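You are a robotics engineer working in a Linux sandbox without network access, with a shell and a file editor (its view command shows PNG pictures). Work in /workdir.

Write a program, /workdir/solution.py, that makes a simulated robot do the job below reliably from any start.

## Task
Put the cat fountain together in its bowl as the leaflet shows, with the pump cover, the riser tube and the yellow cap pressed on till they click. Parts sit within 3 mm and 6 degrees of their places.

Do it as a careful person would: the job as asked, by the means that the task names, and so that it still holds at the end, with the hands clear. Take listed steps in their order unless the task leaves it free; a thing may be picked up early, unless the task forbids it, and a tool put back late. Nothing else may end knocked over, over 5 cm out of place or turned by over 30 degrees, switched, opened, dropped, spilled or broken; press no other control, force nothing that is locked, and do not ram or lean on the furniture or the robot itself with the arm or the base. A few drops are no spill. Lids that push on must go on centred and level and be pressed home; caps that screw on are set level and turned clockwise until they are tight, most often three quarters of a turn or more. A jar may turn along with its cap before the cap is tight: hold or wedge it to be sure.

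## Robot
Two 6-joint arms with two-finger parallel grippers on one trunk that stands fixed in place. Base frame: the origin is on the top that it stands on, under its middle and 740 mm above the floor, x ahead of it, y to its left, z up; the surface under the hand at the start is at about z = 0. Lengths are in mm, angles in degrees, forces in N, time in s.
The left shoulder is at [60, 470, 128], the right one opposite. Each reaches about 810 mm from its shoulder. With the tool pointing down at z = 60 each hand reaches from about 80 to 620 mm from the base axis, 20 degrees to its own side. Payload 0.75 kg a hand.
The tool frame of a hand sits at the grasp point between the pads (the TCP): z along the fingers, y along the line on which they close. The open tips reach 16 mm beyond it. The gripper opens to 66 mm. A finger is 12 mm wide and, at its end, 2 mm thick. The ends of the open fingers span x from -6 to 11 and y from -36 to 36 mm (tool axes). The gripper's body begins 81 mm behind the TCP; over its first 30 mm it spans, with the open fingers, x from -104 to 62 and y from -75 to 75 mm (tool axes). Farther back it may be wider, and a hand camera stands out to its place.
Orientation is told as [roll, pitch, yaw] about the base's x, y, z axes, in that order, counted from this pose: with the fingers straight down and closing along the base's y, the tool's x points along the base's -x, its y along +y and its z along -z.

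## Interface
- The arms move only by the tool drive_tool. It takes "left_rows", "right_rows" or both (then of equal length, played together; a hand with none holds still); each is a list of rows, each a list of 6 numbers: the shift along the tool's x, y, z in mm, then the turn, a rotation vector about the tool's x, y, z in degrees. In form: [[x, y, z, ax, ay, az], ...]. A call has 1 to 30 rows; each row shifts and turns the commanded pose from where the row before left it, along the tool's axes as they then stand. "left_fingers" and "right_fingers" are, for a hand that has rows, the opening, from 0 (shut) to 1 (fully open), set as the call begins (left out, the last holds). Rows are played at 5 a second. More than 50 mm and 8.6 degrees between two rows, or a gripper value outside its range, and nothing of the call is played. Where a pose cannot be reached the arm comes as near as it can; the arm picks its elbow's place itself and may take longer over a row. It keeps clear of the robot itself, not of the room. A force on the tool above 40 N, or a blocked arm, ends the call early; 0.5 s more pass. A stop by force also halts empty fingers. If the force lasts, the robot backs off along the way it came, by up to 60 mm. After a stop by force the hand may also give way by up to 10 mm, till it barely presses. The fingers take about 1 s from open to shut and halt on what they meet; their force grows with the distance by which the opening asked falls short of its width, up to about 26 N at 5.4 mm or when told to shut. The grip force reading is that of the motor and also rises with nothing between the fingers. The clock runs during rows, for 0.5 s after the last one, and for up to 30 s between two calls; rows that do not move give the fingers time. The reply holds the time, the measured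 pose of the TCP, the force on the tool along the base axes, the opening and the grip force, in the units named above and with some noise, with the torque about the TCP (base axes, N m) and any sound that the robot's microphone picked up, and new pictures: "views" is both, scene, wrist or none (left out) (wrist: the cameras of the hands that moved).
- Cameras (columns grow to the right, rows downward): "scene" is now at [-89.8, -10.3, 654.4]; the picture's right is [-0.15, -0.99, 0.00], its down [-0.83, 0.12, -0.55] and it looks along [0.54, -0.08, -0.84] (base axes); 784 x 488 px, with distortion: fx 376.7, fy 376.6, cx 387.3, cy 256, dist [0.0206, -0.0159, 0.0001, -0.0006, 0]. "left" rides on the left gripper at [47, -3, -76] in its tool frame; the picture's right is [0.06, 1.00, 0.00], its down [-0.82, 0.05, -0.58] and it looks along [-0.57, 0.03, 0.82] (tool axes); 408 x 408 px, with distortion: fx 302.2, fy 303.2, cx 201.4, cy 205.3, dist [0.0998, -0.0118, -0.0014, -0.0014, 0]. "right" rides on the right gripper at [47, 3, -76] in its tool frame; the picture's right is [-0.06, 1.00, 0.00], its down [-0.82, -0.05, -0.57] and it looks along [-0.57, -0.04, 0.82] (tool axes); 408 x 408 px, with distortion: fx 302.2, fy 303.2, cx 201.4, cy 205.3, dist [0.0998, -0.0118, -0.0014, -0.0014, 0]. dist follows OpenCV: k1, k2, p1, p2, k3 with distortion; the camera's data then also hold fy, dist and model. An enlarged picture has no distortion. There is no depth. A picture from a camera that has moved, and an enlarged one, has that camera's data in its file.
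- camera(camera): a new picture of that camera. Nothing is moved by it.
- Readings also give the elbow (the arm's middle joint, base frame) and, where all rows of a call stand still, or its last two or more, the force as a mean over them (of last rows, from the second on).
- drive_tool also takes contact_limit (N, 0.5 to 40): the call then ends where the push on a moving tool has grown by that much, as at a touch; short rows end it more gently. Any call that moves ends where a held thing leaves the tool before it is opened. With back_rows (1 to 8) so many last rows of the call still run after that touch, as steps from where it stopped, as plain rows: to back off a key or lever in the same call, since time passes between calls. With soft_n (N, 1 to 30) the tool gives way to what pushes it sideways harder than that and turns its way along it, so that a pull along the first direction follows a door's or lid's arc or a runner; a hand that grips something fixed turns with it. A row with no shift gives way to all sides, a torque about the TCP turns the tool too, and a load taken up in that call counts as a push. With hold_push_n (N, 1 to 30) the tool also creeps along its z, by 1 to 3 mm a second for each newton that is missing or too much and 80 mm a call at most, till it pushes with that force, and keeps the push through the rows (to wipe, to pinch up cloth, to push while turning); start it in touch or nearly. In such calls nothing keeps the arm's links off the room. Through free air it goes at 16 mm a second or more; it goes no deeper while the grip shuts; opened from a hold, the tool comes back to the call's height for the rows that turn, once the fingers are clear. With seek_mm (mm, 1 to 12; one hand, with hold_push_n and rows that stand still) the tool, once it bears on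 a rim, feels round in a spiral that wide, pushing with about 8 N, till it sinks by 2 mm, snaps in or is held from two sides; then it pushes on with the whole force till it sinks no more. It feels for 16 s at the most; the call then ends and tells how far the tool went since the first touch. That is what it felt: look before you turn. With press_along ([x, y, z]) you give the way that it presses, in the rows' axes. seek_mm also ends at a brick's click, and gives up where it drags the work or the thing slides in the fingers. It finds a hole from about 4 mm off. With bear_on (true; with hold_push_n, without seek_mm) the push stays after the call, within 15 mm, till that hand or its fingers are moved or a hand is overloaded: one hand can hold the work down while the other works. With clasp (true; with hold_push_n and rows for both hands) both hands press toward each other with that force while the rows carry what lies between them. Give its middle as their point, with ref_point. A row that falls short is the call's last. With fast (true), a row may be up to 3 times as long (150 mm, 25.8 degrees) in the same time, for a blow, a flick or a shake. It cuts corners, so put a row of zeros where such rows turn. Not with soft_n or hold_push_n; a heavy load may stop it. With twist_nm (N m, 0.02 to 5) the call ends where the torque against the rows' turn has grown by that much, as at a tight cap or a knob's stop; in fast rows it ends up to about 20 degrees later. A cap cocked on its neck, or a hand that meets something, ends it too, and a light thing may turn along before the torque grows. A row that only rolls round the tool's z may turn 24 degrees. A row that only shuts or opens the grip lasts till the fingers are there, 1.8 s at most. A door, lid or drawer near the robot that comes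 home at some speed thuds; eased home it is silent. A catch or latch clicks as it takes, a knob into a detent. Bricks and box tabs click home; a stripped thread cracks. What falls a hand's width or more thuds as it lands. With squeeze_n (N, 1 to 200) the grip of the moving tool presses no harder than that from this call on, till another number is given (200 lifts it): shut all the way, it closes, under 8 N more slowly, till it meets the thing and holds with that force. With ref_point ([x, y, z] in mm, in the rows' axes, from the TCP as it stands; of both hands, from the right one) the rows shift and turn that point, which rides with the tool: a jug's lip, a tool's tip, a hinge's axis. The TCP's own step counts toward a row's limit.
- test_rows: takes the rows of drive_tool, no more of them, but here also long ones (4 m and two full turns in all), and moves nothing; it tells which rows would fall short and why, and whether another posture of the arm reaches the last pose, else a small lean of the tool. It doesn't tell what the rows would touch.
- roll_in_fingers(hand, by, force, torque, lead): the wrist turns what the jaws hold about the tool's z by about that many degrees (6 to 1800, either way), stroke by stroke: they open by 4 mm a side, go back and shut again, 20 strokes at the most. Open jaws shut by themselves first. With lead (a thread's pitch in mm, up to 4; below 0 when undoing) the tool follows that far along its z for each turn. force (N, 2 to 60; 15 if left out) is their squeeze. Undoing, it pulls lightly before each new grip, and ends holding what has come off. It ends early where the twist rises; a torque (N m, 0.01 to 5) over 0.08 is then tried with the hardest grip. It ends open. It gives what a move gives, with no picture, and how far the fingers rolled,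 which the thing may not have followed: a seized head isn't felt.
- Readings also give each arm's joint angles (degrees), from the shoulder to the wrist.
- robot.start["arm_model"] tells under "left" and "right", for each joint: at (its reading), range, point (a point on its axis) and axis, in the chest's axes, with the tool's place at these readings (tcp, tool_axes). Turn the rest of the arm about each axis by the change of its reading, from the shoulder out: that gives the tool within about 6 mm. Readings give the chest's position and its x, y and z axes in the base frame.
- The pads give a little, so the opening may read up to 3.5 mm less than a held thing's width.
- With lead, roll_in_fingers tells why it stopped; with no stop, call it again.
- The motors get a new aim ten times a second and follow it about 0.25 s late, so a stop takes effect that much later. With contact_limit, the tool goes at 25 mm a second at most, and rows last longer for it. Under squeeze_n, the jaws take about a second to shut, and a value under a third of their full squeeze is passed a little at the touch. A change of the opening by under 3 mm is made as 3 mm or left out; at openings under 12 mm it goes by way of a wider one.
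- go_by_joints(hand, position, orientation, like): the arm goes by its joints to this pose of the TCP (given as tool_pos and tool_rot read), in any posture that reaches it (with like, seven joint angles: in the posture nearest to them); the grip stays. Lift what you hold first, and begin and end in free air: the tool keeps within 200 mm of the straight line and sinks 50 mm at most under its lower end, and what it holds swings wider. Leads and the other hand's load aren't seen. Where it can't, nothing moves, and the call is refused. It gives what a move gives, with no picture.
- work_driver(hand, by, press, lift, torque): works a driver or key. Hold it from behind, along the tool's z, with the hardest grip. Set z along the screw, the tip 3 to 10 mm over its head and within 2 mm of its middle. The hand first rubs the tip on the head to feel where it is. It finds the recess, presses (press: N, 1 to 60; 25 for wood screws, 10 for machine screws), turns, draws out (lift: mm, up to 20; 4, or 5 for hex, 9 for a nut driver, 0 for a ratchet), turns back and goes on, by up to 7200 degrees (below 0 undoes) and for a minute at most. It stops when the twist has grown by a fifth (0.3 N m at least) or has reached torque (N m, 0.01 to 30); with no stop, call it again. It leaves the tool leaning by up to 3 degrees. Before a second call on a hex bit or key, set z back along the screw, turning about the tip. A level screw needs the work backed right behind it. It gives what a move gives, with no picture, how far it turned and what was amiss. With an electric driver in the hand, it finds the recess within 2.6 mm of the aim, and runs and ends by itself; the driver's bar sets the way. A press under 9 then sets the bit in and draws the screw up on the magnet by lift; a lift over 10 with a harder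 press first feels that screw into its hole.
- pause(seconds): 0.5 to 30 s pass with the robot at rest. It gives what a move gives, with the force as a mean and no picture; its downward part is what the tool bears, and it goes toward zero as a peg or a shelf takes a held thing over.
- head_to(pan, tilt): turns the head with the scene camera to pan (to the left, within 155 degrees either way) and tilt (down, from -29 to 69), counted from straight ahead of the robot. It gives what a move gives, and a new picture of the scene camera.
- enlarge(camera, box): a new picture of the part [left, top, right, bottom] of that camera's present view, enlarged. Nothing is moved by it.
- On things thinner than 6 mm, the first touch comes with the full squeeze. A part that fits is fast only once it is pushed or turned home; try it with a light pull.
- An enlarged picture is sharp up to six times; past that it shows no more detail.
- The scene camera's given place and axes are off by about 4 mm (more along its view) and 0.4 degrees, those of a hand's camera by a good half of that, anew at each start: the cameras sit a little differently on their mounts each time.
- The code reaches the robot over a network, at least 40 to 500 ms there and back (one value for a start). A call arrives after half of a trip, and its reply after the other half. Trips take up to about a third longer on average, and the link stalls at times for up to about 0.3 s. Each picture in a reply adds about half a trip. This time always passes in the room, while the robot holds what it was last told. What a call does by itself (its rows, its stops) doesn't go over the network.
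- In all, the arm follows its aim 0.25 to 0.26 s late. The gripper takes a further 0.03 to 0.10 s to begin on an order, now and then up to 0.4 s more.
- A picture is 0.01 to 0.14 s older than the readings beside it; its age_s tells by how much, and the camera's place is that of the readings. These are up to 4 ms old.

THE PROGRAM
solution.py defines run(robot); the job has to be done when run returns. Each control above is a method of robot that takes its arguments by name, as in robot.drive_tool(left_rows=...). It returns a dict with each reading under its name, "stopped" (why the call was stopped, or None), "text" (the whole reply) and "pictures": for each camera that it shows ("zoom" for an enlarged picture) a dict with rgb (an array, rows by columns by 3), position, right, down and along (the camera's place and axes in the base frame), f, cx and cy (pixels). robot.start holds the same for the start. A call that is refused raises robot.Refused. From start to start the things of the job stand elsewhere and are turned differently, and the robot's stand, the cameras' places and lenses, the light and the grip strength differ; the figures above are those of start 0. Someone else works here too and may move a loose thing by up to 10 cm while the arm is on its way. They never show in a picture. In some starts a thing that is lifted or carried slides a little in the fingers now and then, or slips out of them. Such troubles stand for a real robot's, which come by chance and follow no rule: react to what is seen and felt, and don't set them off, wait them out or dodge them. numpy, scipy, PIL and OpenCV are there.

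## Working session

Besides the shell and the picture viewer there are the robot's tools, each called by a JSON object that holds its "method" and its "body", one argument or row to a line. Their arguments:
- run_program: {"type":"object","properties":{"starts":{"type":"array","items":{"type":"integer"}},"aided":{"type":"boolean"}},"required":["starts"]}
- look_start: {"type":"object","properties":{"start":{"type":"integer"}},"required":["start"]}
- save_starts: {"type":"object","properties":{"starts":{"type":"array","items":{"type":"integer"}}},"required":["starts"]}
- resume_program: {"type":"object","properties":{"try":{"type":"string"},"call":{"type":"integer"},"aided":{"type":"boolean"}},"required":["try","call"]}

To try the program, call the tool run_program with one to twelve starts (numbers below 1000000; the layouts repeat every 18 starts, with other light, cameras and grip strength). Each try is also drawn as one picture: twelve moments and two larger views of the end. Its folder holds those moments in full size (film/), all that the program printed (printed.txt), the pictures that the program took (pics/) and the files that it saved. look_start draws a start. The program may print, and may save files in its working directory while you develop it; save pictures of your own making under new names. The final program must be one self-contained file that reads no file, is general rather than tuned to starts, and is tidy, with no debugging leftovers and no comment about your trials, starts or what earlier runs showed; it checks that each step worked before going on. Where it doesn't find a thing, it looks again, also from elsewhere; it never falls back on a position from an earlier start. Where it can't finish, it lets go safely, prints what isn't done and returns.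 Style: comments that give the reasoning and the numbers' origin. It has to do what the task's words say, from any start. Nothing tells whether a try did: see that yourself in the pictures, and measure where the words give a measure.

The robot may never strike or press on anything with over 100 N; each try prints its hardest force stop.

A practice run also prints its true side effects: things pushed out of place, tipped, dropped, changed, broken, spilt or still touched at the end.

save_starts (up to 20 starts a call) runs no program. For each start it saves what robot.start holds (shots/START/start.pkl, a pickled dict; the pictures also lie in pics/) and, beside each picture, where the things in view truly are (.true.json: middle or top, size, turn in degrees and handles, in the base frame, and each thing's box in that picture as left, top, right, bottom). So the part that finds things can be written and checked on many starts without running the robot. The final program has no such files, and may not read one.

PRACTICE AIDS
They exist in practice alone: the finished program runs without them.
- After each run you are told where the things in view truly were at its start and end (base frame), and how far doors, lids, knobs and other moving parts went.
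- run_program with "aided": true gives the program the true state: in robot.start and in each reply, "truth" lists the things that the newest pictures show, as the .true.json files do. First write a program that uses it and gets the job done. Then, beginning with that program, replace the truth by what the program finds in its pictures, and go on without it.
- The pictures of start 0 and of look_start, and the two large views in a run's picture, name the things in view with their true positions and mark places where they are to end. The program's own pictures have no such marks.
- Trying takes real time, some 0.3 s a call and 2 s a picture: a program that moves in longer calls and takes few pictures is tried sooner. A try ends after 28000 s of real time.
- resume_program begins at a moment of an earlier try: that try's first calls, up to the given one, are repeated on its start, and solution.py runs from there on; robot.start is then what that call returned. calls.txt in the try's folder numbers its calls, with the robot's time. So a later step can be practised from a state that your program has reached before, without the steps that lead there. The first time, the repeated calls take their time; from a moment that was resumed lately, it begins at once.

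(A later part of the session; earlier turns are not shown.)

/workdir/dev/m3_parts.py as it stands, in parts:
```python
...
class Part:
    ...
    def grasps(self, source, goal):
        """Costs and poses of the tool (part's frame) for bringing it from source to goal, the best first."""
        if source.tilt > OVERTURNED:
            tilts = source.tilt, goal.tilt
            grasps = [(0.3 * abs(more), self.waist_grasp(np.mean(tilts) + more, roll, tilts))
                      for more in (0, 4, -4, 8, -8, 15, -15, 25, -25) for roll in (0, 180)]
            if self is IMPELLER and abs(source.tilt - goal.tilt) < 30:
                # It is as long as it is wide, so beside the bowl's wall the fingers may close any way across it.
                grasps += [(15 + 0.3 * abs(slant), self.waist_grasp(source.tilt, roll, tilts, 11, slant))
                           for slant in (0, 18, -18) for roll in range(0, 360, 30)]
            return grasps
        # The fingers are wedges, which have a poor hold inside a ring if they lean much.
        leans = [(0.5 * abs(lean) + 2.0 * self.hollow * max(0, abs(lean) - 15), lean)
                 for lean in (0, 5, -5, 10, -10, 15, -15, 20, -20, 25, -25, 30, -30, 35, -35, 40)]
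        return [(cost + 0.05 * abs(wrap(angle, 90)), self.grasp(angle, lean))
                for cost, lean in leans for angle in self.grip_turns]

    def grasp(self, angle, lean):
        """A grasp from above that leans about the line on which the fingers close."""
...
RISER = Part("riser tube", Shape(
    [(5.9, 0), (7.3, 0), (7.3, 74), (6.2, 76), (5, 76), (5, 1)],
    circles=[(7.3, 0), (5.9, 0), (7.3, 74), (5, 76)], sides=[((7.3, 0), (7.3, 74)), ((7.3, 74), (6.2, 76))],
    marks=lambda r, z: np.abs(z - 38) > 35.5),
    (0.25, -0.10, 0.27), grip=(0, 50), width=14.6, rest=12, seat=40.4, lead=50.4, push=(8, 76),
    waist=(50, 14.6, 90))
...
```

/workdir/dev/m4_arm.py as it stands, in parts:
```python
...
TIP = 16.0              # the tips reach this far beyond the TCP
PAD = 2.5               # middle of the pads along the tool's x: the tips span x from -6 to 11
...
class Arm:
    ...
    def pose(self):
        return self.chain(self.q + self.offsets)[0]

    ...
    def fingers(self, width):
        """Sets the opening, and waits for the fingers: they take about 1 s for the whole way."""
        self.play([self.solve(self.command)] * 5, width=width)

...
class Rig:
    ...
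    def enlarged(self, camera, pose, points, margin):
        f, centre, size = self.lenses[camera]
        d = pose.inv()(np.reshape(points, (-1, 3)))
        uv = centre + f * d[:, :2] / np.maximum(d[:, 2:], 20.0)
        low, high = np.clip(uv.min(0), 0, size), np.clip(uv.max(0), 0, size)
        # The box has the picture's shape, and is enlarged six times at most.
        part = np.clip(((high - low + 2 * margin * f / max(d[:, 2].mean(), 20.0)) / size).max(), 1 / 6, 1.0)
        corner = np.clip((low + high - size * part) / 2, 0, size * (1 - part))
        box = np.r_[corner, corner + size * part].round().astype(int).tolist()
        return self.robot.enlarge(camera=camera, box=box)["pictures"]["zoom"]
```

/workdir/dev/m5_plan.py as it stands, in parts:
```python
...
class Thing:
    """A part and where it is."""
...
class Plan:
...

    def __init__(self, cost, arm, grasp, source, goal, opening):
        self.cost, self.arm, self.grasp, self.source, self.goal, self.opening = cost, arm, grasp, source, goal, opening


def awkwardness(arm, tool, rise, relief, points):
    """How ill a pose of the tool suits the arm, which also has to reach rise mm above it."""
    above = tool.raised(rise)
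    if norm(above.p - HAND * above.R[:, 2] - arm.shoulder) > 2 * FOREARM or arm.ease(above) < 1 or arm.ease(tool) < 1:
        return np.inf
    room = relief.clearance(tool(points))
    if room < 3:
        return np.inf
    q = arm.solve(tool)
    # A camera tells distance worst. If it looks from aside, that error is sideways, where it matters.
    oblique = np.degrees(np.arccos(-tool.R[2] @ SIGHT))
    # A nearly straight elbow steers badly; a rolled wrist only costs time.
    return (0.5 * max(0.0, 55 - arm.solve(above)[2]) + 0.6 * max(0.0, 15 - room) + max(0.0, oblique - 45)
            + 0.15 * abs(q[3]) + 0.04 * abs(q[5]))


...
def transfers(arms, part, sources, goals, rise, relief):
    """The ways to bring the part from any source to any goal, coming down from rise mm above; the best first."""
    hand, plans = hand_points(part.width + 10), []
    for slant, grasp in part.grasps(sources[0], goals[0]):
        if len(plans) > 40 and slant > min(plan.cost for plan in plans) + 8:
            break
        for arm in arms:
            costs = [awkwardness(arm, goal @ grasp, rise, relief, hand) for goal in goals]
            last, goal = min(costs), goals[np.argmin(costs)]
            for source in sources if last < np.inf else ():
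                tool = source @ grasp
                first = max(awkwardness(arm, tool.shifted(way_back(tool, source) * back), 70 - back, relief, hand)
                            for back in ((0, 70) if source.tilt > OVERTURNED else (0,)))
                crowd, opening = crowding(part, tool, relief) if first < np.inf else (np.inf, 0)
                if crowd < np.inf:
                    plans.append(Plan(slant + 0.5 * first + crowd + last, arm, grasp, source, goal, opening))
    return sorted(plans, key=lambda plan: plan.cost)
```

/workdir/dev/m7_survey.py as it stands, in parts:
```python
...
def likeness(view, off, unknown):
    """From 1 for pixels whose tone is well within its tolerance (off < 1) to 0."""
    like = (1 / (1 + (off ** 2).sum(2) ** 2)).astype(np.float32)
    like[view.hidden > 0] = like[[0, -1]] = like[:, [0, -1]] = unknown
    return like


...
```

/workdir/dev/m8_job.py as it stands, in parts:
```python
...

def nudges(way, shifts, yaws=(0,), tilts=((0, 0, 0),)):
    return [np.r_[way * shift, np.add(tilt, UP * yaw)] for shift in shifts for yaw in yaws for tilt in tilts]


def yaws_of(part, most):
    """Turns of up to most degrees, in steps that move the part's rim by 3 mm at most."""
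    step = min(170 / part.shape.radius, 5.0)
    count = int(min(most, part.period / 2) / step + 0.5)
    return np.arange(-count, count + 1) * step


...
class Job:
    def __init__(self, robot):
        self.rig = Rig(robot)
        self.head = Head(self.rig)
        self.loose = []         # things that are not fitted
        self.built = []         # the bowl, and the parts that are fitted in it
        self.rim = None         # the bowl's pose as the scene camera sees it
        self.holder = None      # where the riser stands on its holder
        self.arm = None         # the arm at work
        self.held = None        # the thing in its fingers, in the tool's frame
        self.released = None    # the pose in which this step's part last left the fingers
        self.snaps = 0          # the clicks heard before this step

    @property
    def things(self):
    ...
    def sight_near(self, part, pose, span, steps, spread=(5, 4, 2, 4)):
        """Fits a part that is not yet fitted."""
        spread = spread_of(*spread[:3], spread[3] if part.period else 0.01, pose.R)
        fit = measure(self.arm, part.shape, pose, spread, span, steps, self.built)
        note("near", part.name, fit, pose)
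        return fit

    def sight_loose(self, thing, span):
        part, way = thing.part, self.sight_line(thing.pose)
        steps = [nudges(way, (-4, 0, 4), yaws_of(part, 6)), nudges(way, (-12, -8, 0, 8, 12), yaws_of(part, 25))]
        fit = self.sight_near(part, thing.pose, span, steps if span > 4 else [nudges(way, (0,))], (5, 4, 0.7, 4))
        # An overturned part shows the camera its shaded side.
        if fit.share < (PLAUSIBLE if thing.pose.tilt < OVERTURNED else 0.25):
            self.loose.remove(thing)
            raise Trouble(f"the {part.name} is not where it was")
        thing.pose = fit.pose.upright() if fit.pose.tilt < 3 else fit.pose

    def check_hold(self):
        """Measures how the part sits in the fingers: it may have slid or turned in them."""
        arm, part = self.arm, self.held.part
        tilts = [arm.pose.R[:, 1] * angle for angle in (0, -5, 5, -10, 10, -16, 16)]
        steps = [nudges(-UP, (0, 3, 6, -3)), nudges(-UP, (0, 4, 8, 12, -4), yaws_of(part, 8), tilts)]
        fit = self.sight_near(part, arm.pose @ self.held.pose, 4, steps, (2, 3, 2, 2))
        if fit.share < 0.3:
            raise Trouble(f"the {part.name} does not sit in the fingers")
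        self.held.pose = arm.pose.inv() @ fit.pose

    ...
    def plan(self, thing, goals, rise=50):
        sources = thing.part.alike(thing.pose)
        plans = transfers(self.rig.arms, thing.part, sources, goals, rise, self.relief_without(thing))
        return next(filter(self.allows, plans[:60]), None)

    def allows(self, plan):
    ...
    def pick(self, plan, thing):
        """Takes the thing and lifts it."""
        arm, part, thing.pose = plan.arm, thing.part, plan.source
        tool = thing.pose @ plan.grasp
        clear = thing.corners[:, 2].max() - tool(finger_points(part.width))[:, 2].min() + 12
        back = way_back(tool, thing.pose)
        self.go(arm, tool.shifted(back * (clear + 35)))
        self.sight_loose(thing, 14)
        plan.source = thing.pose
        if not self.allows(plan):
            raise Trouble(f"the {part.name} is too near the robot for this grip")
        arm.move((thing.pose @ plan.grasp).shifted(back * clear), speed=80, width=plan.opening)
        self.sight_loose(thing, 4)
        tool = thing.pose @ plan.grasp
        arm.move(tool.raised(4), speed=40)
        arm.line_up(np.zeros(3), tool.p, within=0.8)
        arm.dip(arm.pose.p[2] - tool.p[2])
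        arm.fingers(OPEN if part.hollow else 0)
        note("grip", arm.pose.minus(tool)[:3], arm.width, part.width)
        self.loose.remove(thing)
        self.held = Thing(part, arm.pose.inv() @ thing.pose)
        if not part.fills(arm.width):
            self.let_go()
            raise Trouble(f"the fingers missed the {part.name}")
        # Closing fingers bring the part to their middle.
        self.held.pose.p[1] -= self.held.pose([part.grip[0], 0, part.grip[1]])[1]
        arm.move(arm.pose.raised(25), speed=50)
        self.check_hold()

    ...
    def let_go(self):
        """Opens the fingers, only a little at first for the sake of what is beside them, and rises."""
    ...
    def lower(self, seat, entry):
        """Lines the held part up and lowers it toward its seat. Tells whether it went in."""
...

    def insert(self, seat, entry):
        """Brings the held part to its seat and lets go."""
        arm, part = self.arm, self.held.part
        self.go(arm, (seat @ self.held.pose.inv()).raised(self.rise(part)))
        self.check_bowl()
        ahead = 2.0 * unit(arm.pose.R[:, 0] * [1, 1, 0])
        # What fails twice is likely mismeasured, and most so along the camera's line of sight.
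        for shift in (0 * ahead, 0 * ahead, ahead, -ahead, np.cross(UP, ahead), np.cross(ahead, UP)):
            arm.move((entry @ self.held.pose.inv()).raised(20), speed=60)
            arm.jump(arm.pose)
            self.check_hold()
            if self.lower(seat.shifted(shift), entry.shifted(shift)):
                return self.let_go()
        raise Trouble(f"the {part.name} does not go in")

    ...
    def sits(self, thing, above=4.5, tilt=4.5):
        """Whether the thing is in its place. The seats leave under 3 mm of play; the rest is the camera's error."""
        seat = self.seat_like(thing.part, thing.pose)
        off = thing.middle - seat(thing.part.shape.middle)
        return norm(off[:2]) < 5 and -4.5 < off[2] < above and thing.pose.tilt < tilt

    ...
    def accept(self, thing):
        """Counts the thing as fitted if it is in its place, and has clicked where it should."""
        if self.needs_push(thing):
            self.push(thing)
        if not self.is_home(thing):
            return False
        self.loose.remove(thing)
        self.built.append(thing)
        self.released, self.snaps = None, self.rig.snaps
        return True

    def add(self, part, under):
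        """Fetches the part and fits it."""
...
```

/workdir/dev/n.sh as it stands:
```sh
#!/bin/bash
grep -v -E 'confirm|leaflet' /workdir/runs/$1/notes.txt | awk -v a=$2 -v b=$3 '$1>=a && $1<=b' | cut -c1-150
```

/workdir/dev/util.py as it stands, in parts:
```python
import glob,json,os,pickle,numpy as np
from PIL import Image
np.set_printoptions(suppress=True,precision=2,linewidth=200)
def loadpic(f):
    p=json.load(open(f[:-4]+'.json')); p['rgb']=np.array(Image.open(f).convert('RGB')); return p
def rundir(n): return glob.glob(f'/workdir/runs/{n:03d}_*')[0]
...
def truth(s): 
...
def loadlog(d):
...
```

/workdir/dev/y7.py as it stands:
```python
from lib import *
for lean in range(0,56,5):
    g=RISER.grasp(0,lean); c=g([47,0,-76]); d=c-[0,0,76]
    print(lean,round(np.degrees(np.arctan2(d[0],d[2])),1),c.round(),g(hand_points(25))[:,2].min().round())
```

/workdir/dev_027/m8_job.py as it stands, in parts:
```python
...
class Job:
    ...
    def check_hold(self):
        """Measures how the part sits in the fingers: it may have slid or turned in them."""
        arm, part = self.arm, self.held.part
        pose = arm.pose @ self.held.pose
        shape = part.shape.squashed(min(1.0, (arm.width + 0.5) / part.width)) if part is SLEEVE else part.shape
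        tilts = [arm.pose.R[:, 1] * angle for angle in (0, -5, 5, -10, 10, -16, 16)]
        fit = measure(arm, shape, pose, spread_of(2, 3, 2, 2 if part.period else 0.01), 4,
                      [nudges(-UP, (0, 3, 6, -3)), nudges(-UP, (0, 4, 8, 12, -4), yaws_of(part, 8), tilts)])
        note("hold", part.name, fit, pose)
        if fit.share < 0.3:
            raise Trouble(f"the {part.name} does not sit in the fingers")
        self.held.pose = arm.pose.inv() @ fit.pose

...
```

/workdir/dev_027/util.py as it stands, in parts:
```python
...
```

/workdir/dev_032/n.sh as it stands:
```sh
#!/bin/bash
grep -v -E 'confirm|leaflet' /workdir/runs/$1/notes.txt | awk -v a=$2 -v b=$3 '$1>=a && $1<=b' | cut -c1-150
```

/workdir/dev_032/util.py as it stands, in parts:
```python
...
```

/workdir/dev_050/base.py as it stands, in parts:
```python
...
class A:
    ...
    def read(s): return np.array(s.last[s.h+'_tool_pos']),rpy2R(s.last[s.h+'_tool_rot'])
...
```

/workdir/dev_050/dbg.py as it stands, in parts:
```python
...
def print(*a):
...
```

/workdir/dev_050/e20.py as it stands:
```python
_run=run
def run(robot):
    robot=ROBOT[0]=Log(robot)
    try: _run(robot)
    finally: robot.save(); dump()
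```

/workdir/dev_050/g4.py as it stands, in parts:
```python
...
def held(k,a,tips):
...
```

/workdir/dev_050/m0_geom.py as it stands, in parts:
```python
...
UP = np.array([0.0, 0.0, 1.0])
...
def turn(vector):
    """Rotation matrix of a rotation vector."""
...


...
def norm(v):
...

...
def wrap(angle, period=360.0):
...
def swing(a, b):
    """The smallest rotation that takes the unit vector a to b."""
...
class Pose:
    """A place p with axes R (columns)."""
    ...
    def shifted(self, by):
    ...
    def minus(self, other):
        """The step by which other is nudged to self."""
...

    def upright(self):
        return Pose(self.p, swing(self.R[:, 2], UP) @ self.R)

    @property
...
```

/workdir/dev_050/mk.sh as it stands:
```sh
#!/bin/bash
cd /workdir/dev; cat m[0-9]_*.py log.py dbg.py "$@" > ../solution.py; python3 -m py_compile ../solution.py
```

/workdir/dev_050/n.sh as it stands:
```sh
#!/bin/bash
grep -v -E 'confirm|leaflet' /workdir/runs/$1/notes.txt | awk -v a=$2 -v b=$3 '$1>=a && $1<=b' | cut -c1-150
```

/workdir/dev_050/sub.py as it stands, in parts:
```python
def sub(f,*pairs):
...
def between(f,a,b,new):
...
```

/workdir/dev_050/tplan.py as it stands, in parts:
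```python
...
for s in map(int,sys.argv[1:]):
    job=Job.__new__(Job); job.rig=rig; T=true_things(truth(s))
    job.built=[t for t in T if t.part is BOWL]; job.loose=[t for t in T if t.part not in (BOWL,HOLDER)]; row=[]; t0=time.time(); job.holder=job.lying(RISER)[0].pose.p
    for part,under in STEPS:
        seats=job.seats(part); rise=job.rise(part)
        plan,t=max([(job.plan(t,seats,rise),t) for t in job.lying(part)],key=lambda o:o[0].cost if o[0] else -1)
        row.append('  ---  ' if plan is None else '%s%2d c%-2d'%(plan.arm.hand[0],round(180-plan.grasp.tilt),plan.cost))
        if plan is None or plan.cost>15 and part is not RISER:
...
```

```bash
cd /workdir/dev; sed -i 's/range(0,56,5)/range(-15,-56,-5)/' y7.py; python3 y7.py; cat > /tmp/e.py <<'EOF'
from sub import *
sub('m3_parts.py',
("""        # The fingers are wedges, which have a poor hold inside a ring if they lean much.
        leans = [(0.5 * abs(lean) + 2.0 * self.hollow * max(0, abs(lean) - 15), lean)
                 for lean in (0, 5, -5, 10, -10, 15, -15, 20, -20, 25, -25, 30, -30, 35, -35, 40)]
        return [(cost + 0.05 * abs(wrap(angle, 90)), self.grasp(angle, lean))
                for cost, lean in leans for angle in self.grip_turns]
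""","""        leans = {lean: 0.5 * abs(lean) for lean in range(-35, 41, 5)}
        if self.hollow:
            # The fingers are wedges, which have a poor hold inside a ring if they lean much.
            leans = {lean: cost + 2.0 * max(0, abs(lean) - 15) for lean, cost in leans.items()}
        if self is RISER:
            # At about -30 degrees the camera looks along the tube, and hardly sees where its foot is.
            leans.update({-25: 40, -30: 40, -35: 40, -42: 21, -46: 23})
        return sorted(((cost + 0.05 * abs(wrap(angle, 90)), self.grasp(angle, lean))
                       for lean, cost in leans.items() for angle in self.grip_turns), key=lambda grasp: grasp[0])
"""),
("circles=[(7.3, 0), (5.9, 0), (7.3, 74), (5, 76)], sides=[((7.3, 0), (7.3, 74)), ((7.3, 74), (6.2, 76))],",
 "circles=[(7.3, 0), (5.9, 0), (5, 1), (7.3, 74), (5, 76)], sides=[((7.3, 0), (7.3, 74)), ((7.3, 74), (6.2, 76))],"))
sub('m4_arm.py',
("""        # The box has the picture's shape, and is enlarged six times at most.
        part = np.clip(((high - low + 2 * margin * f / max(d[:, 2].mean(), 20.0)) / size).max(), 1 / 6, 1.0)
""","""        # The box has the picture's shape. It is enlarged six times at most, and to no more than
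        # 7 pixels a millimetre, for the fits draw in only over some pixels.
        least = max(1 / 6, f / max(d[:, 2].min(), 20.0) / 7)
        part = min(max(((high - low + 2 * margin * f / max(d[:, 2].mean(), 20.0)) / size).max(), least), 1.0)
"""))
EOF
PYTHONPATH=. python3 /tmp/e.py
sed -e "s/^    for part,under in STEPS:/    for part,under in STEPS[:5]:/" -e "s/round(180-plan.grasp.tilt)/round((180-plan.grasp.tilt)*np.sign(plan.grasp.R[2,0]*-1))/" tplan.py > tplan2.py; python3 tplan2.py $(seq 0 17)
```

```text
-15 -15.4 [-20.   0. 150.] 93.0
-20 -9.0 [-12.   0. 152.] 90.0
-25 -2.5 [ -3.   0. 152.] 87.0
-30 4.0 [  5.   0. 152.] 81.0
-35 10.6 [ 14.   0. 151.] 68.0
-40 17.2 [ 23.   0. 149.] 56.0
-45 23.8 [ 31.   0. 147.] 43.0
-50 30.4 [ 39.   0. 143.] 31.0
-55 36.9 [ 47.   0. 139.] 18.0
 0 r 0 c0  r 0 c1  r 0 c0  r 0 c0  l-20 c27 1
 1 r 0 c1  r 0 c1  r 0 c0  l10 c5  l10 c5  1
 2 r 0 c0  r 0 c1  r 0 c0  l 5 c3  l10 c5  1
 3 r 0 c0  r 0 c2  r 0 c0  l10 c16(12) l-20 c18 4
 4 r 0 c0  l10 c7  r 0 c0  r 0 c0  l10 c9  1
 5 r 0 c0  l-30 c28(12) r 0 c0  r 0 c0  l-42 c31 4
 6 r 0 c0  l10 c9  r 0 c0  r 0 c0  l10 c11 1
 7 r 0 c0  l-15 c17(17) r 0 c0  l 0 c1  l 0 c0  4
 8 l10 c5  l10 c5  r10 c6  l10 c5  l10 c7  1
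 9 r 0 c0  l10 c11 r 0 c0  r 5 c7  l10 c12 1
10 r 0 c0  r 0 c0  r 0 c0  r 0 c0  l-20 c22 1
11 r 0 c0  r 0 c2  r 0 c0  l-20 c38(12) r10 c8  3
12 r 0 c0  r 0 c2  r 0 c0  l-20 c34(12) l-20 c29 4
13 r 0 c0  l-30 c37(12) r 0 c0  r 0 c0  r-20 c17 3
14 r10 c7  l10 c16(21) r10 c6  r10 c7  l-20 c17 5
15 r 0 c0  l-30 c35(13) r 0 c0  l-30 c65(13) r 5 c5  6
16 r 0 c0  r 0 c6  r 0 c0  r 0 c1  l-42 c31 1
17 r 0 c0  r 0 c0  r 0 c0  l-25 c46(12) l-42 c30 4
```

```bash
cd /workdir/dev; cat > /tmp/e.py <<'EOF'
from sub import *
sub('m3_parts.py',
("""            # At about -30 degrees the camera looks along the tube, and hardly sees where its foot is.
            leans.update({-25: 40, -30: 40, -35: 40, -42: 21, -46: 23})
""","""            # At about -27 degrees the camera looks along the tube, and hardly sees where its foot is.
            leans.update({-25: 45, -30: 45, -35: 22, -38: 19, -42: 21})
"""))
sub('m0_geom.py',
("""    def upright(self):
        return Pose(self.p, swing(self.R[:, 2], UP) @ self.R)
""","""    def upright(self, pivot=0.0):
        \"\"\"Stood up straight about the point of its z axis at pivot.\"\"\"
        return Pose(self.p + pivot * (self.R[:, 2] - UP), swing(self.R[:, 2], UP) @ self.R)
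"""))
sub('m8_job.py',
("""def nudges(way, shifts, yaws=(0,), tilts=((0, 0, 0),)):
    return [np.r_[way * shift, np.add(tilt, UP * yaw)] for shift in shifts for yaw in yaws for tilt in tilts]
""","""def nudges(way, shifts, yaws=(0,), tilts=((0, 0, 0),), pivot=np.zeros(3)):
    return [np.r_[way * shift + pivot - turn(tilt) @ pivot, np.add(tilt, UP * yaw)]
            for shift in shifts for yaw in yaws for tilt in tilts]
"""),
("thing.pose = fit.pose.upright() if fit.pose.tilt < 3 else fit.pose","thing.pose = fit.pose.upright(part.grip[1]) if fit.pose.tilt < 3 else fit.pose"),
("""        tilts = [arm.pose.R[:, 1] * angle for angle in (0, -5, 5, -10, 10, -16, 16)]
        steps = [nudges(-UP, (0, 3, 6, -3)), nudges(-UP, (0, 4, 8, 12, -4), yaws_of(part, 8), tilts)]
        fit = self.sight_near(part, arm.pose @ self.held.pose, 4, steps, (2, 3, 2, 2))
""","""        pose = arm.pose @ self.held.pose
        # It turns about the line between the pads.
        tilts, pads = arm.pose.R[:, 1], arm.pose([PAD, 0, TIP - 6]) - pose.p
        steps = [nudges(-UP, (0, 3, 6, -3), [0], np.outer((0, -2, 2, -4, 4) if part is RISER else 0, tilts), pads),
                 nudges(-UP, (0, 4, 8, 12, -4), yaws_of(part, 8), np.outer((0, -5, 5, -10, 10, -16, 16), tilts), pads)]
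        fit = self.sight_near(part, pose, 4, steps, (2, 3, 2, 2))
"""),
("""            if self.lower(seat.shifted(shift), entry.shifted(shift)):
                return self.let_go()
""","""            if self.lower(seat.shifted(shift), entry.shifted(shift)) and (part is not RISER or self.on_spigot()):
                return self.let_go()
"""),
("""    def insert(self, seat, entry):
""","""    def on_spigot(self):
        \"\"\"Whether the held riser is on. The hand also gets down if the tube has turned or slid in the fingers.\"\"\"
        self.check_hold()
        return self.sits(Thing(RISER, self.arm.pose @ self.held.pose), 7, 7)

    def insert(self, seat, entry):
"""),
("""        self.snaps = 0          # the clicks heard before this step
""","""        self.snaps = 0          # the clicks heard before this step
        self.tried = []         # the plans that were begun in this step
"""),
("""        return next(filter(self.allows, plans[:60]), None)
""","""        # One setback may be chance. After more, another grip is worth its cost.
        plans.sort(key=lambda plan: plan.cost + 12 * max(0, sum(map(plan.resembles, self.tried)) - 1))
        return next(filter(self.allows, plans[:60]), None)
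"""),
("""        arm, part, thing.pose = plan.arm, thing.part, plan.source
""","""        arm, part, thing.pose = plan.arm, thing.part, plan.source
        self.tried.append(plan)
"""),
("        self.released, self.snaps = None, self.rig.snaps\n","        self.released, self.snaps, self.tried = None, self.rig.snaps, []\n"))
sub('m5_plan.py',
("""cost, arm, grasp, source, goal, opening

""","""cost, arm, grasp, source, goal, opening

    def resembles(self, other):
        step = (self.source @ self.grasp).minus(other.source @ other.grasp)
        return self.arm is other.arm and norm(step[:3]) < 15 and norm(step[3:]) < 12

"""),
("""        if len(plans) > 40 and slant > min(plan.cost for plan in plans) + 8:""","""        if len(plans) > 40 and slant > min(plan.cost for plan in plans) + 8:"""))
EOF
PYTHONPATH=. python3 /tmp/e.py; sed -i 's/job.rig=rig;/job.rig=rig; job.tried=[];/' tplan.py tplan2.py; ./mk.sh e20.py; python3 tplan2.py 5 10 13 16 17
```

```text
 5 r 0 c0  l-30 c28(12) r 0 c0  r 0 c0  l-38 c27 4
10 r 0 c0  r 0 c0  r 0 c0  r 0 c0  l-20 c22 1
13 r 0 c0  l-30 c37(12) r 0 c0  r 0 c0  r-20 c17 3
16 r 0 c0  r 0 c6  r 0 c0  r 0 c1  l-38 c27 1
17 r 0 c0  r 0 c0  r 0 c0  l-25 c46(12) l-38 c27 4
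```

```bash
cd /workdir/dev; cat > /tmp/e.py <<'EOF'
from sub import *
between('m5_plan.py',"    def resembles(self, other):","\n\ndef awkwardness",'''    def likeness(self, other):
        """From 0 to 1: how alike the two lean and turn the hand."""
        apart = norm((self.source @ self.grasp).minus(other.source @ other.grasp)[3:])
        return (self.arm is other.arm) * np.mean([abs(self.grasp.tilt - other.grasp.tilt) < 7, apart < 25])
''')
sub('m8_job.py',("plan.resembles","plan.likeness"))
EOF
PYTHONPATH=. python3 /tmp/e.py; ./mk.sh e20.py; sed -n '/^class Plan/,/^def awk/p' m5_plan.py
```

```text
class Plan:
    """A transfer: arm takes the part at source with its tool at grasp (part's frame), and sets it at goal."""

    def __init__(self, cost, arm, grasp, source, goal, opening):
        self.cost, self.arm, self.grasp, self.source, self.goal, self.opening = cost, arm, grasp, source, goal, opening

    def likeness(self, other):
        """From 0 to 1: how alike the two lean and turn the hand."""
        apart = norm((self.source @ self.grasp).minus(other.source @ other.grasp)[3:])
        return (self.arm is other.arm) * np.mean([abs(self.grasp.tilt - other.grasp.tilt) < 7, apart < 25])


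def awkwardness(arm, tool, rise, relief, points):
```

{"method": "run_program", "body": {
  "starts": [82,85,88,89]
}}

```text
start 82: the program ran to its end; ended at 992 s after 770 calls; force stops 0; side effects: none; picture: runs/054_start82/film.png
truly, at the start (base frame, mm): fountain bowl middle [358.0, -64.0, 36.0], turned -93.0 degrees; fountain pump middle [202.0, -133.0, 11.0], turned -144.0 degrees; impeller middle [212.0, 2.0, 11.0], turned 170.0 degrees; foam sleeve middle [103.0, 60.0, 13.0], turned 78.0 degrees; filter carrier middle [403.0, 159.0, 11.0], turned -69.0 degrees; filter cartridge middle [589.0, -437.0, 10.0], turned -13.0 degrees; filter cartridge middle [362.0, 375.0, 10.0], turned -12.0 degrees; drinking dish middle [431.0, -271.0, 11.0], turned -86.0 degrees; fountain flower middle [364.0, -419.0, 9.0], turned -164.0 degrees; pump cover middle [235.0, -416.0, 12.0], turned -92.0 degrees; riser tube middle [256.0, 225.0, 50.0], turned -92.0 degrees; bubbler cap middle [175.0, 403.0, 8.0], turned 117.0 degrees; drying holder middle [255.0, 199.0, 14.0], turned -92.0 degrees; leaflet middle [665.0, 42.0, 133.0], turned -88.0 degrees
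truly, at the end (base frame, mm): fountain bowl middle [358.0, -64.0, 36.0], turned -93.0 degrees; fountain pump middle [358.0, -64.0, 19.0], turned -145.0 degrees; filter carrier middle [357.0, -64.0, 55.0], turned -120.0 degrees; filter cartridge middle [390.0, -83.0, 57.0], turned -120.0 degrees; drinking dish middle [358.0, -64.0, 77.0], turned -60.0 degrees; fountain flower middle [357.0, -64.0, 97.0], turned -120.0 degrees; bubbler cap middle [358.0, -64.0, 116.0], turned 57.0 degrees; drying holder middle [256.0, 201.0, 14.0], turned -92.0 degrees
558 Trouble: the left arm was stopped: out of reach
636 Trouble: the left arm was stopped: out of reach
770 The fountain is put together.
peak MB 321 cpu s 89

start 85: the program ran to its end; ended at 1037 s after 585 calls; force stops 0; side effects: none; picture: runs/054_start85/film.png
truly, at the start (base frame, mm): fountain bowl middle [329.0, -148.0, 36.0], turned -95.0 degrees; fountain pump middle [427.0, -596.0, 11.0], turned 115.0 degrees; impeller middle [90.0, 212.0, 11.0], turned 124.0 degrees; foam sleeve middle [168.0, -126.0, 13.0], turned 44.0 degrees; filter carrier middle [349.0, 58.0, 11.0], turned -77.0 degrees; filter cartridge middle [236.0, -580.0, 10.0], turned 44.0 degrees; filter cartridge middle [318.0, 237.0, 10.0], turned -3.0 degrees; drinking dish middle [396.0, -382.0, 11.0], turned 8.0 degrees; fountain flower middle [176.0, -251.0, 9.0], turned -170.0 degrees; pump cover middle [90.0, -257.0, 12.0], turned 133.0 degrees; riser tube middle [147.0, 140.0, 50.0], turned -58.0 degrees; bubbler cap middle [461.0, 261.0, 8.0], turned 28.0 degrees; leaflet middle [610.0, -223.0, 133.0], turned -89.0 degrees
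truly, at the end (base frame, mm): fountain bowl middle [329.0, -148.0, 36.0], turned -95.0 degrees; fountain pump middle [329.0, -148.0, 19.0], turned 174.0 degrees; foam sleeve middle [329.0, -148.0, 28.0], turned 14.0 degrees; filter cartridge middle [292.0, -146.0, 57.0], turned 89.0 degrees; drinking dish middle [329.0, -148.0, 77.0], turned 60.0 degrees; fountain flower middle [330.0, -148.0, 97.0], turned 180.0 degrees; bubbler cap middle [329.0, -148.0, 116.0], turned -50.0 degrees; leaflet middle [610.0, -223.0, 133.0], turned -89.0 degrees; drying holder middle [160.0, 117.0, 14.0], turned -57.0 degrees
46 Trouble: the pump is not where it was
585 The fountain is put together.
peak MB 307 cpu s 86

start 88: the program ran to its end; ended at 1031 s after 572 calls; force stops 0; side effects: none; picture: runs/054_start88/film.png
truly, at the start (base frame, mm): fountain bowl middle [360.0, -100.0, 36.0], turned -90.0 degrees; fountain pump middle [201.0, -100.0, 11.0], turned 65.0 degrees; impeller middle [492.0, -103.0, 11.0], turned 59.0 degrees; foam sleeve middle [98.0, 70.0, 13.0], turned 74.0 degrees; filter carrier middle [404.0, 114.0, 11.0], turned -86.0 degrees; filter cartridge middle [515.0, -556.0, 10.0], turned 96.0 degrees; filter cartridge middle [421.0, 343.0, 10.0], turned -105.0 degrees; drinking dish middle [361.0, -323.0, 11.0], turned -83.0 degrees; fountain flower middle [355.0, -494.0, 9.0], turned -27.0 degrees; pump cover middle [151.0, -228.0, 12.0], turned 139.0 degrees; riser tube middle [264.0, 174.0, 50.0], turned -92.0 degrees; bubbler cap middle [217.0, -20.0, 8.0], turned -111.0 degrees; drying holder middle [263.0, 148.0, 14.0], turned -92.0 degrees; leaflet middle [656.0, -173.0, 133.0], turned -84.0 degrees
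truly, at the end (base frame, mm): fountain bowl middle [360.0, -100.0, 36.0], turned -90.0 degrees; fountain pump middle [360.0, -99.0, 19.0], turned 24.0 degrees; impeller middle [361.0, -99.0, 25.0], turned -59.0 degrees; filter carrier middle [361.0, -99.0, 55.0], turned -133.0 degrees; filter cartridge middle [391.0, -124.0, 57.0], turned -133.0 degrees; drinking dish middle [361.0, -99.0, 77.0], turned -73.0 degrees; fountain flower middle [360.0, -99.0, 97.0], turned 47.0 degrees; bubbler cap middle [360.0, -99.0, 116.0], turned 160.0 degrees; drying holder middle [263.0, 147.0, 14.0], turned -92.0 degrees
572 The fountain is put together.
peak MB 320 cpu s 77

start 89: the program ran to its end; ended at 958 s after 579 calls; force stops 0; side effects: none; picture: runs/054_start89/film.png
truly, at the start (base frame, mm): fountain bowl middle [365.0, -100.0, 36.0], turned -88.0 degrees; fountain pump middle [330.0, -543.0, 11.0], turned 74.0 degrees; impeller middle [197.0, 36.0, 11.0], turned 101.0 degrees; foam sleeve middle [145.0, 305.0, 13.0], turned -129.0 degrees; filter carrier middle [401.0, 108.0, 11.0], turned -72.0 degrees; filter cartridge middle [588.0, -522.0, 10.0], turned 16.0 degrees; filter cartridge middle [340.0, 333.0, 10.0], turned 107.0 degrees; drinking dish middle [389.0, -322.0, 11.0], turned -82.0 degrees; fountain flower middle [180.0, -145.0, 9.0], turned 38.0 degrees; pump cover middle [105.0, -324.0, 12.0], turned -15.0 degrees; riser tube middle [257.0, 190.0, 50.0], turned -88.0 degrees; bubbler cap middle [83.0, -25.0, 8.0], turned 123.0 degrees; drying holder middle [258.0, 164.0, 14.0], turned -88.0 degrees; leaflet middle [637.0, -108.0, 133.0], turned -89.0 degrees
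truly, at the end (base frame, mm): fountain bowl middle [364.0, -100.0, 36.0], turned -88.0 degrees; fountain pump middle [364.0, -100.0, 19.0], turned 134.0 degrees; filter carrier middle [364.0, -100.0, 55.0], turned -135.0 degrees; filter cartridge middle [338.0, -73.0, 57.0], turned 45.0 degrees; drinking dish middle [364.0, -100.0, 77.0], turned -71.0 degrees; fountain flower middle [364.0, -100.0, 97.0], turned -11.0 degrees; bubbler cap middle [364.0, -100.0, 116.0], turned -177.0 degrees; drying holder middle [257.0, 165.0, 14.0], turned -88.0 degrees
579 The fountain is put together.
peak MB 317 cpu s 74
```

```bash
cd /workdir/dev; for s in 82 85 88 89; do echo == $s; awk '/PLAN riser/{p=1} /PLAN filter carrier/{p=0} p' ../runs/054_start$s/notes.txt | grep -v -E 'rim|sight |pick' | cut -c1-110; done; ./n.sh 054_start82 520 640 | grep -v -E ' rim | sight ' | cut -c1-120
```

```text
== 82
203 PLAN riser tube left 22 20
225 grip [-0.4 0.7 -0.5] 13.5 14.6
227 hold riser tube 0.84/118 d[ 0.5 1.1 1.6 0.6 -0.3 0. ]
234 hold riser tube 0.86/119 d[ 1.4 1. -1.3 0. -0.2 -0. ]
238 lined up [-0.8 -0.1 -2.2 0.3 0.3 0. ]
239 down -2.0 [-0.3 -1. 1.6 -0.3 -0. 0.1] [0.2 0.3 1.9]
240 hold riser tube 0.83/114 d[ 1.2 0.9 0.6 0. -0.2 0. ]
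244 inspect riser tube 0.84/202 d[ 0.6 0.1 0.8 -0.2 0.3 -0. ]
249 inspect riser tube 0.82/214 d[-0.3 -0. 0.9 0.4 -0.4 -0. ]
255 push 18 right 0 [1.4 1.2 0.6] [-2.1 -3.2 3. ]
256 pushed [1.2 1.3 0.6]
260 inspect riser tube 0.81/213 d[ 0.3 0.1 0.1 0. -0. -0. ]
263 push 24 right 0 [1.3 0.9 0.9] [-0.4 -0.7 5.5]
264 heard snap
264 pushed [ 0.9 0.7 -0.5]
268 inspect riser tube 0.80/213 d[-0.4 -0.2 -1.1 -0. 0. 0. ]
268 RELAY filter carrier 24 12.45769807486965
278 grip [ 0.5 -0.1 -0.4] 27.2 28
280 hold filter carrier 0.77/205 d[0.6 0. 0.2 0.1 0.4 0.1]
284 hold filter carrier 0.77/205 d[0.1 0.4 0.1 0.1 0.2 0. ]
== 85
250 PLAN riser tube right 18 20
268 grip [-0.1 0.6 1.6] 12.7 14.6
270 hold riser tube 0.86/92 d[-0.6 -0. 0.9 -0.1 0.7 -0. ]
277 hold riser tube 0.81/90 d[-0.1 0.2 -0.8 -0. -0.1 0. ]
285 lined up [-1.1 -1.8 -2.3 -1. 0.6 0.2]
286 down -2.0 [-0.3 0. 1.8 0.1 -0.2 0. ] [ 0.2 -1.1 2. ]
287 hold riser tube 0.82/91 d[ 0.4 0.4 0.7 0.3 -0.1 0. ]
291 inspect riser tube 0.80/209 d[ 0. 0.2 1. 0.1 0.1 -0. ]
294 inspect riser tube 0.83/212 d[ 0.1 -0.4 0.3 0.1 -0.2 -0. ]
299 push 18 right 0 [-0.1 1.4 0.6] [-1.7 -0.7 3.4]
300 heard snap
300 pushed [-0.2 0.9 -0.9]
304 inspect riser tube 0.81/211 d[-0.1 -0. -1.1 0. -0. -0. ]
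== 88
219 PLAN riser tube left 28 38
236 grip [ 1.3 -0.9 -0.4] 13.1 14.6
238 hold riser tube 0.78/71 d[-0.8 -0.4 -0.8 -0.1 0. -0. ]
246 hold riser tube 0.75/69 d[-0.9 -0.1 -0.4 0.1 0.1 -0. ]
251 lined up [-0. -0.1 -2.8 0.4 0.5 0.2]
252 down -2.0 [ 1.4 -0.9 1. -0.4 -0.2 0. ] [ 0.6 -2.4 3.3]
253 hold riser tube 0.78/69 d[-1.2 0.7 -0.5 0.4 0.3 -0. ]
257 inspect riser tube 0.84/202 d[ 0.3 0.2 1.4 -0. -0.1 0. ]
262 inspect riser tube 0.82/214 d[-0.2 -0.3 0.3 0.3 -0.1 0. ]
266 push 18 right 0 [1.3 1.2 0.5] [-0.9 -2.2 2.4]
267 pushed [1.2 1. 0.6]
271 inspect riser tube 0.81/213 d[ 0.2 0.2 -0.1 0. -0. -0. ]
276 push 24 right 0 [-0.3 -0.1 0.4] [0. 0.1 5.6]
277 heard snap
277 pushed [-1.1 -0.5 -0.5]
281 inspect riser tube 0.81/213 d[-0.4 -0.1 -1.1 -0. 0. 0. ]
281 RELAY filter carrier 32 14.55892211491342
295 grip [ 0.7 0.2 -0.3] 26.6 28
297 hold filter carrier 0.54/205 d[-0.7 -0.3 0.7 -0.2 -0.2 -0.7]
301 hold filter carrier 0.66/207 d[ 0.4 -6.8 -7.2 -2.3 -0.7 0. ]
== 89
226 PLAN riser tube left 28 38
243 grip [-0.5 -0.5 -0.5] 12.8 14.6
245 hold riser tube 0.80/61 d[ 0.5 0.8 0.1 0. -0.1 0. ]
253 hold riser tube 0.82/60 d[-0.1 1.7 -0.8 0.1 0.3 0. ]
259 lined up [ 1.5 -0.2 0.1 0.2 -0.1 0.1]
260 down -2.0 [-0.3 -0.7 1. -0.2 -0. -0. ] [ 0. -0.6 0.5]
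261 hold riser tube 0.54/62 d[-0.3 0.1 0.1 -0. 0.3 -0. ]
265 inspect riser tube 0.82/201 d[-0.3 1.1 1.2 -0.1 0. -0. ]
270 inspect riser tube 0.76/214 d[-0.4 -0.3 1.1 0.4 -0.2 -0. ]
278 push 18 right 0 [-0.3 0.9 1.1] [-2.3 -2.5 4.2]
279 heard snap
279 pushed [-0.1 0.4 -0.1]
283 inspect riser tube 0.77/213 d[ 0.1 0.1 -1. 0. -0. -0. ]
283 RELAY filter carrier 32 12.412616764010453
295 grip [ 0.3 -0.1 0.6] 27.1 28
297 hold filter carrier 0.74/212 d[ 0. 0.3 -0.2 0.1 0.4 0.1]
301 hold filter carrier 0.79/212 d[-0.1 0.2 0.2 0.1 0.1 -0. ]
538 RELAY yellow cap 20 13.188816166017386
541 pick yellow cap 0.91/199 d[ 3.1 0.9 0.2 0.1 0.2 -0. ]
544 pick yellow cap 0.93/217 d[-0.4 -0.2 -0. 0.1 0.2 0. ]
558 >>> Trouble: the left arm was stopped: out of reach
616 RELAY yellow cap 20 13.194572705974519
619 pick yellow cap 0.91/199 d[ 0.5 0.1 0. 0.1 0.1 -0. ]
622 pick yellow cap 0.93/216 d[-0.4 -0.2 0.1 0.1 0.1 0. ]
636 >>> Trouble: the left arm was stopped: out of reach
```

```bash
cd /workdir/dev; python3 - <<'EOF'
from util import *
import re
log=pickle.load(open('/workdir/runs/054_start82/log.pkl','rb'))
import collections
print(collections.Counter(l[0] for l in log[480:720]))
for n in list(range(542,560)):
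    name,kw,r=log[n]; t=r.get('text','')
    print(n,name,len(kw.get('left_rows',[])),r.get('left_tool_pos'),r.get('left_joint angles'),re.findall(r'[^\n]*(?:reach|short)[^\n]*',t)[:1] if n in (542,545,546,547,548,558) else '')
print([ (n,log[n][2]['text'][:260]) for n in range(490,538) if log[n][0]=='test_rows'][:1])
EOF
./n.sh 054_start82 636 720 | grep -v -E ' rim | sight ' | cut -c1-120 | head -8
```

```text
Counter({'test_rows': 140, 'drive_tool': 72, 'enlarge': 17, 'go_by_joints': 7, 'head_to': 4})
542 test_rows 3 None None ['every row is in reach']
543 drive_tool 6 [173.8, 402.5, 43.7] [27.6, -28.4, 0.0, 154.8, 2.4, 59.1, -4.6] 
544 enlarge 0 None None 
545 drive_tool 7 [174.0, 402.3, 36.7] [27.7, -27.0, 0.0, 155.5, 2.3, 57.1, -4.4] ["left hand out of reach, approached as far as the arm can: row 2 (row 2: the arm would meet the robot's body; short by 4.0 mm and 0.0 degrees)"]
546 drive_tool 2 [174.0, 402.3, 36.4] [27.7, -26.9, 0.0, 155.5, 2.3, 57.0, -4.4] ["left hand out of reach, approached as far as the arm can: row 1 (row 1: the arm would meet the robot's body; short by 4.0 mm and 1.0 degrees)"]
547 drive_tool 2 [173.8, 402.4, 36.3] [27.7, -26.9, 0.0, 155.5, 2.3, 57.0, -4.4] []
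548 drive_tool 2 [173.7, 402.4, 36.2] [27.8, -26.7, 0.0, 155.5, 2.3, 56.9, -4.4] []
549 drive_tool 2 [173.6, 402.4, 36.1] [27.8, -26.7, 0.0, 155.6, 2.3, 56.9, -4.4] 
550 drive_tool 2 [173.7, 402.0, 35.9] [27.7, -26.8, 0.0, 155.6, 2.4, 56.7, -4.5] 
551 drive_tool 2 [173.7, 402.1, 35.9] [27.7, -26.8, 0.0, 155.6, 2.5, 56.7, -4.5] 
552 drive_tool 2 [174.1, 401.9, 35.1] [27.7, -26.8, 0.0, 155.7, 2.5, 56.4, -4.5] 
553 drive_tool 2 [174.0, 401.9, 35.1] [27.7, -26.8, 0.0, 155.7, 2.5, 56.4, -4.5] 
554 drive_tool 2 [173.8, 401.8, 35.1] [27.8, -26.8, 0.0, 155.8, 2.5, 56.4, -4.5] 
555 drive_tool 2 [173.6, 401.8, 34.7] [27.8, -26.6, 0.0, 155.8, 2.5, 56.4, -4.5] 
556 drive_tool 2 [173.6, 401.8, 34.7] [27.8, -26.6, 0.0, 155.8, 2.5, 56.4, -4.5] 
557 drive_tool 2 [174.4, 400.8, 34.8] [27.8, -26.6, 0.0, 155.8, 2.7, 56.1, -4.5] 
558 drive_tool 5 [174.6, 400.9, 34.6] [27.9, -26.6, 0.0, 155.8, 2.5, 56.0, -4.2] ["left hand out of reach, approached as far as the arm can: row 3 (row 3: the arm would meet the robot's body; short by 5.0 mm and 2.0 degrees)"]
559 go_by_joints 0 [174.4, 401.1, 34.4] [28.1, -26.5, 0.0, 155.8, 2.4, 56.0, -3.9] 
[(501, 'every row is in reach')]
636 >>> Trouble: the left arm was stopped: out of reach
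696 RELAY yellow cap 20 14.724348820098278
699 pick yellow cap 0.87/195 d[ 0.5 0.3 -0. 0.1 0.1 0. ]
702 pick yellow cap 0.89/208 d[-0.4 -0.3 -0.1 0.2 0.1 -0. ]
706 grip [-0. -0.6 -0.6] 21.9 23
708 hold yellow cap 0.91/144 d[ 0.2 0.7 -0.1 -0.1 0.2 0. ]
712 hold yellow cap 0.88/148 d[ 0.4 -0. -0.3 -0. -0.3 0. ]
719 PLAN yellow cap right 0 0
```

```bash
cd /workdir/dev; python3 - <<'EOF'
from util import *
log=pickle.load(open('/workdir/runs/054_start82/log.pkl','rb'))
print(len(log),open('/workdir/runs/054_start82/calls.txt').read().split('\n')[538:544],[l[0] for l in log[539:545]])
rows=log[542][1]['left_rows']; print(np.array(rows))
open('/workdir/solution.py','w').write('''import numpy as np
def run(robot):
    rows=%r
    print(robot.test_rows(left_rows=rows)['text'][:300])
    print(robot.test_rows(left_rows=rows[:2]+[list(np.array(rows[2])/6)]*6)['text'][:400])
'''%rows)
EOF
```

```text
771 ['539 805.7 s drive_tool', '540 806.5 s go_by_joints', '541 806.5 s enlarge', '542 806.9 s test_rows', '543 808.7 s drive_tool', '544 808.7 s enlarge'] ['drive_tool', 'go_by_joints', 'enlarge', 'test_rows', 'drive_tool', 'enlarge']
[[-112.03    2.93 -141.87    0.13   -0.45    0.94]
 [ 114.77   -2.3   141.9    -0.14    0.42   -0.94]
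 [  -4.67    4.04   59.87   -0.4     0.03   -0.69]]
```

{"method": "resume_program", "body": {
  "try": "054_start82",
  "call": 541
}}

```text
start 82: the program ran to its end; ended at 807 s after 2 calls; force stops 0; side effects: none; picture: runs/055_start82/film.png
truly, at the start (base frame, mm): fountain bowl middle [358.0, -64.0, 36.0], turned -93.0 degrees; fountain pump middle [202.0, -133.0, 11.0], turned -144.0 degrees; impeller middle [212.0, 2.0, 11.0], turned 170.0 degrees; foam sleeve middle [103.0, 60.0, 13.0], turned 78.0 degrees; filter carrier middle [403.0, 159.0, 11.0], turned -69.0 degrees; filter cartridge middle [589.0, -437.0, 10.0], turned -13.0 degrees; filter cartridge middle [362.0, 375.0, 10.0], turned -12.0 degrees; drinking dish middle [431.0, -271.0, 11.0], turned -86.0 degrees; fountain flower middle [364.0, -419.0, 9.0], turned -164.0 degrees; pump cover middle [235.0, -416.0, 12.0], turned -92.0 degrees; riser tube middle [256.0, 225.0, 50.0], turned -92.0 degrees; bubbler cap middle [175.0, 403.0, 8.0], turned 117.0 degrees; drying holder middle [255.0, 199.0, 14.0], turned -92.0 degrees; leaflet middle [665.0, 42.0, 133.0], turned -88.0 degrees
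truly, at the end (base frame, mm): fountain bowl middle [358.0, -64.0, 36.0], turned -93.0 degrees; filter carrier middle [357.0, -64.0, 55.0], turned -120.0 degrees; drinking dish middle [358.0, -63.0, 77.0], turned -60.0 degrees; fountain flower middle [357.0, -64.0, 97.0], turned -120.0 degrees; riser tube middle [358.0, -64.0, 78.0], turned 56.0 degrees; bubbler cap middle [175.0, 403.0, 8.0], turned 117.0 degrees; drying holder middle [256.0, 201.0, 14.0], turned -92.0 degrees
every row is in reach
every row is in reach
```

```bash
cd /workdir/dev; python3 - <<'EOF'
from util import *
log=pickle.load(open('/workdir/runs/054_start82/log.pkl','rb'))
print(np.array(log[543][1]['left_rows']).sum(0),np.array(log[545][1]['left_rows']), log[540][1])
open('/workdir/solution.py','w').write('''import numpy as np
def run(robot):
    for dz in (45,55,65):
        print(dz)
        for dx in (-12,-8,-4,0,4,8):
            print(dx,' '.join('X' if 'short' in robot.test_rows(left_rows=[[dx,dy,dz,0,0,0]])['text'] else '.' for dy in (-8,0,8)))
    print(robot.test_rows(left_rows=[[-30,0,60,0,0,0]])['text'][:400])
''')
EOF
```

```text
[-5.25  4.56 34.42 -0.2  -0.03 -0.41] [[ 4.17 -0.22  7.11 -0.03  0.82  0.22]
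 [-1.09 -0.05  6.4   0.03 -0.1  -0.23]
 [-1.05  0.26  6.39 -0.05 -0.09 -0.17]
 [-0.7   0.18  4.34 -0.04 -0.06 -0.12]
 [ 0.    0.    0.    0.    0.    0.  ]
 [ 0.    0.    0.    0.    0.    0.  ]
 [-3.01  0.93 -2.32 -0.08 -0.55  0.04]] {'hand': 'left', 'position': [174.85883938200163, 398.32712904212286, 80.40887108843691], 'orientation': [-2.5275198521299553, 4.439007537865672, -31.043577815535734], 'like': [28.52456103890395, -34.186394338289084, 0.0, 149.90994738414955, 2.498753650745203, 68.84034663395083, -3.416002978630061]}
```

{"method": "resume_program", "body": {
  "try": "054_start82",
  "call": 541
}}

```text
start 82: the program ran to its end; ended at 809 s after 55 calls; force stops 0; side effects: none; picture: runs/056_start82/film.png
truly, at the start (base frame, mm): fountain bowl middle [358.0, -64.0, 36.0], turned -93.0 degrees; fountain pump middle [202.0, -133.0, 11.0], turned -144.0 degrees; impeller middle [212.0, 2.0, 11.0], turned 170.0 degrees; foam sleeve middle [103.0, 60.0, 13.0], turned 78.0 degrees; filter carrier middle [403.0, 159.0, 11.0], turned -69.0 degrees; filter cartridge middle [589.0, -437.0, 10.0], turned -13.0 degrees; filter cartridge middle [362.0, 375.0, 10.0], turned -12.0 degrees; drinking dish middle [431.0, -271.0, 11.0], turned -86.0 degrees; fountain flower middle [364.0, -419.0, 9.0], turned -164.0 degrees; pump cover middle [235.0, -416.0, 12.0], turned -92.0 degrees; riser tube middle [256.0, 225.0, 50.0], turned -92.0 degrees; bubbler cap middle [175.0, 403.0, 8.0], turned 117.0 degrees; drying holder middle [255.0, 199.0, 14.0], turned -92.0 degrees; leaflet middle [665.0, 42.0, 133.0], turned -88.0 degrees
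truly, at the end (base frame, mm): fountain bowl middle [358.0, -64.0, 36.0], turned -93.0 degrees; drinking dish middle [358.0, -63.0, 77.0], turned -60.0 degrees; fountain flower middle [357.0, -64.0, 97.0], turned -120.0 degrees; riser tube middle [358.0, -64.0, 78.0], turned 56.0 degrees; bubbler cap middle [175.0, 403.0, 8.0], turned 117.0 degrees; drying holder middle [256.0, 201.0, 14.0], turned -92.0 degrees
45
-12 . . .
-8 . . .
-4 . . .
0 . . .
4 X . X
8 X X X
55
-12 . . .
-8 . . .
-4 . . .
0 X . X
4 X X X
8 X X X
65
-12 . . .
-8 . . .
-4 . . .
0 X . X
4 X X X
8 X X X
every row is in reach
```

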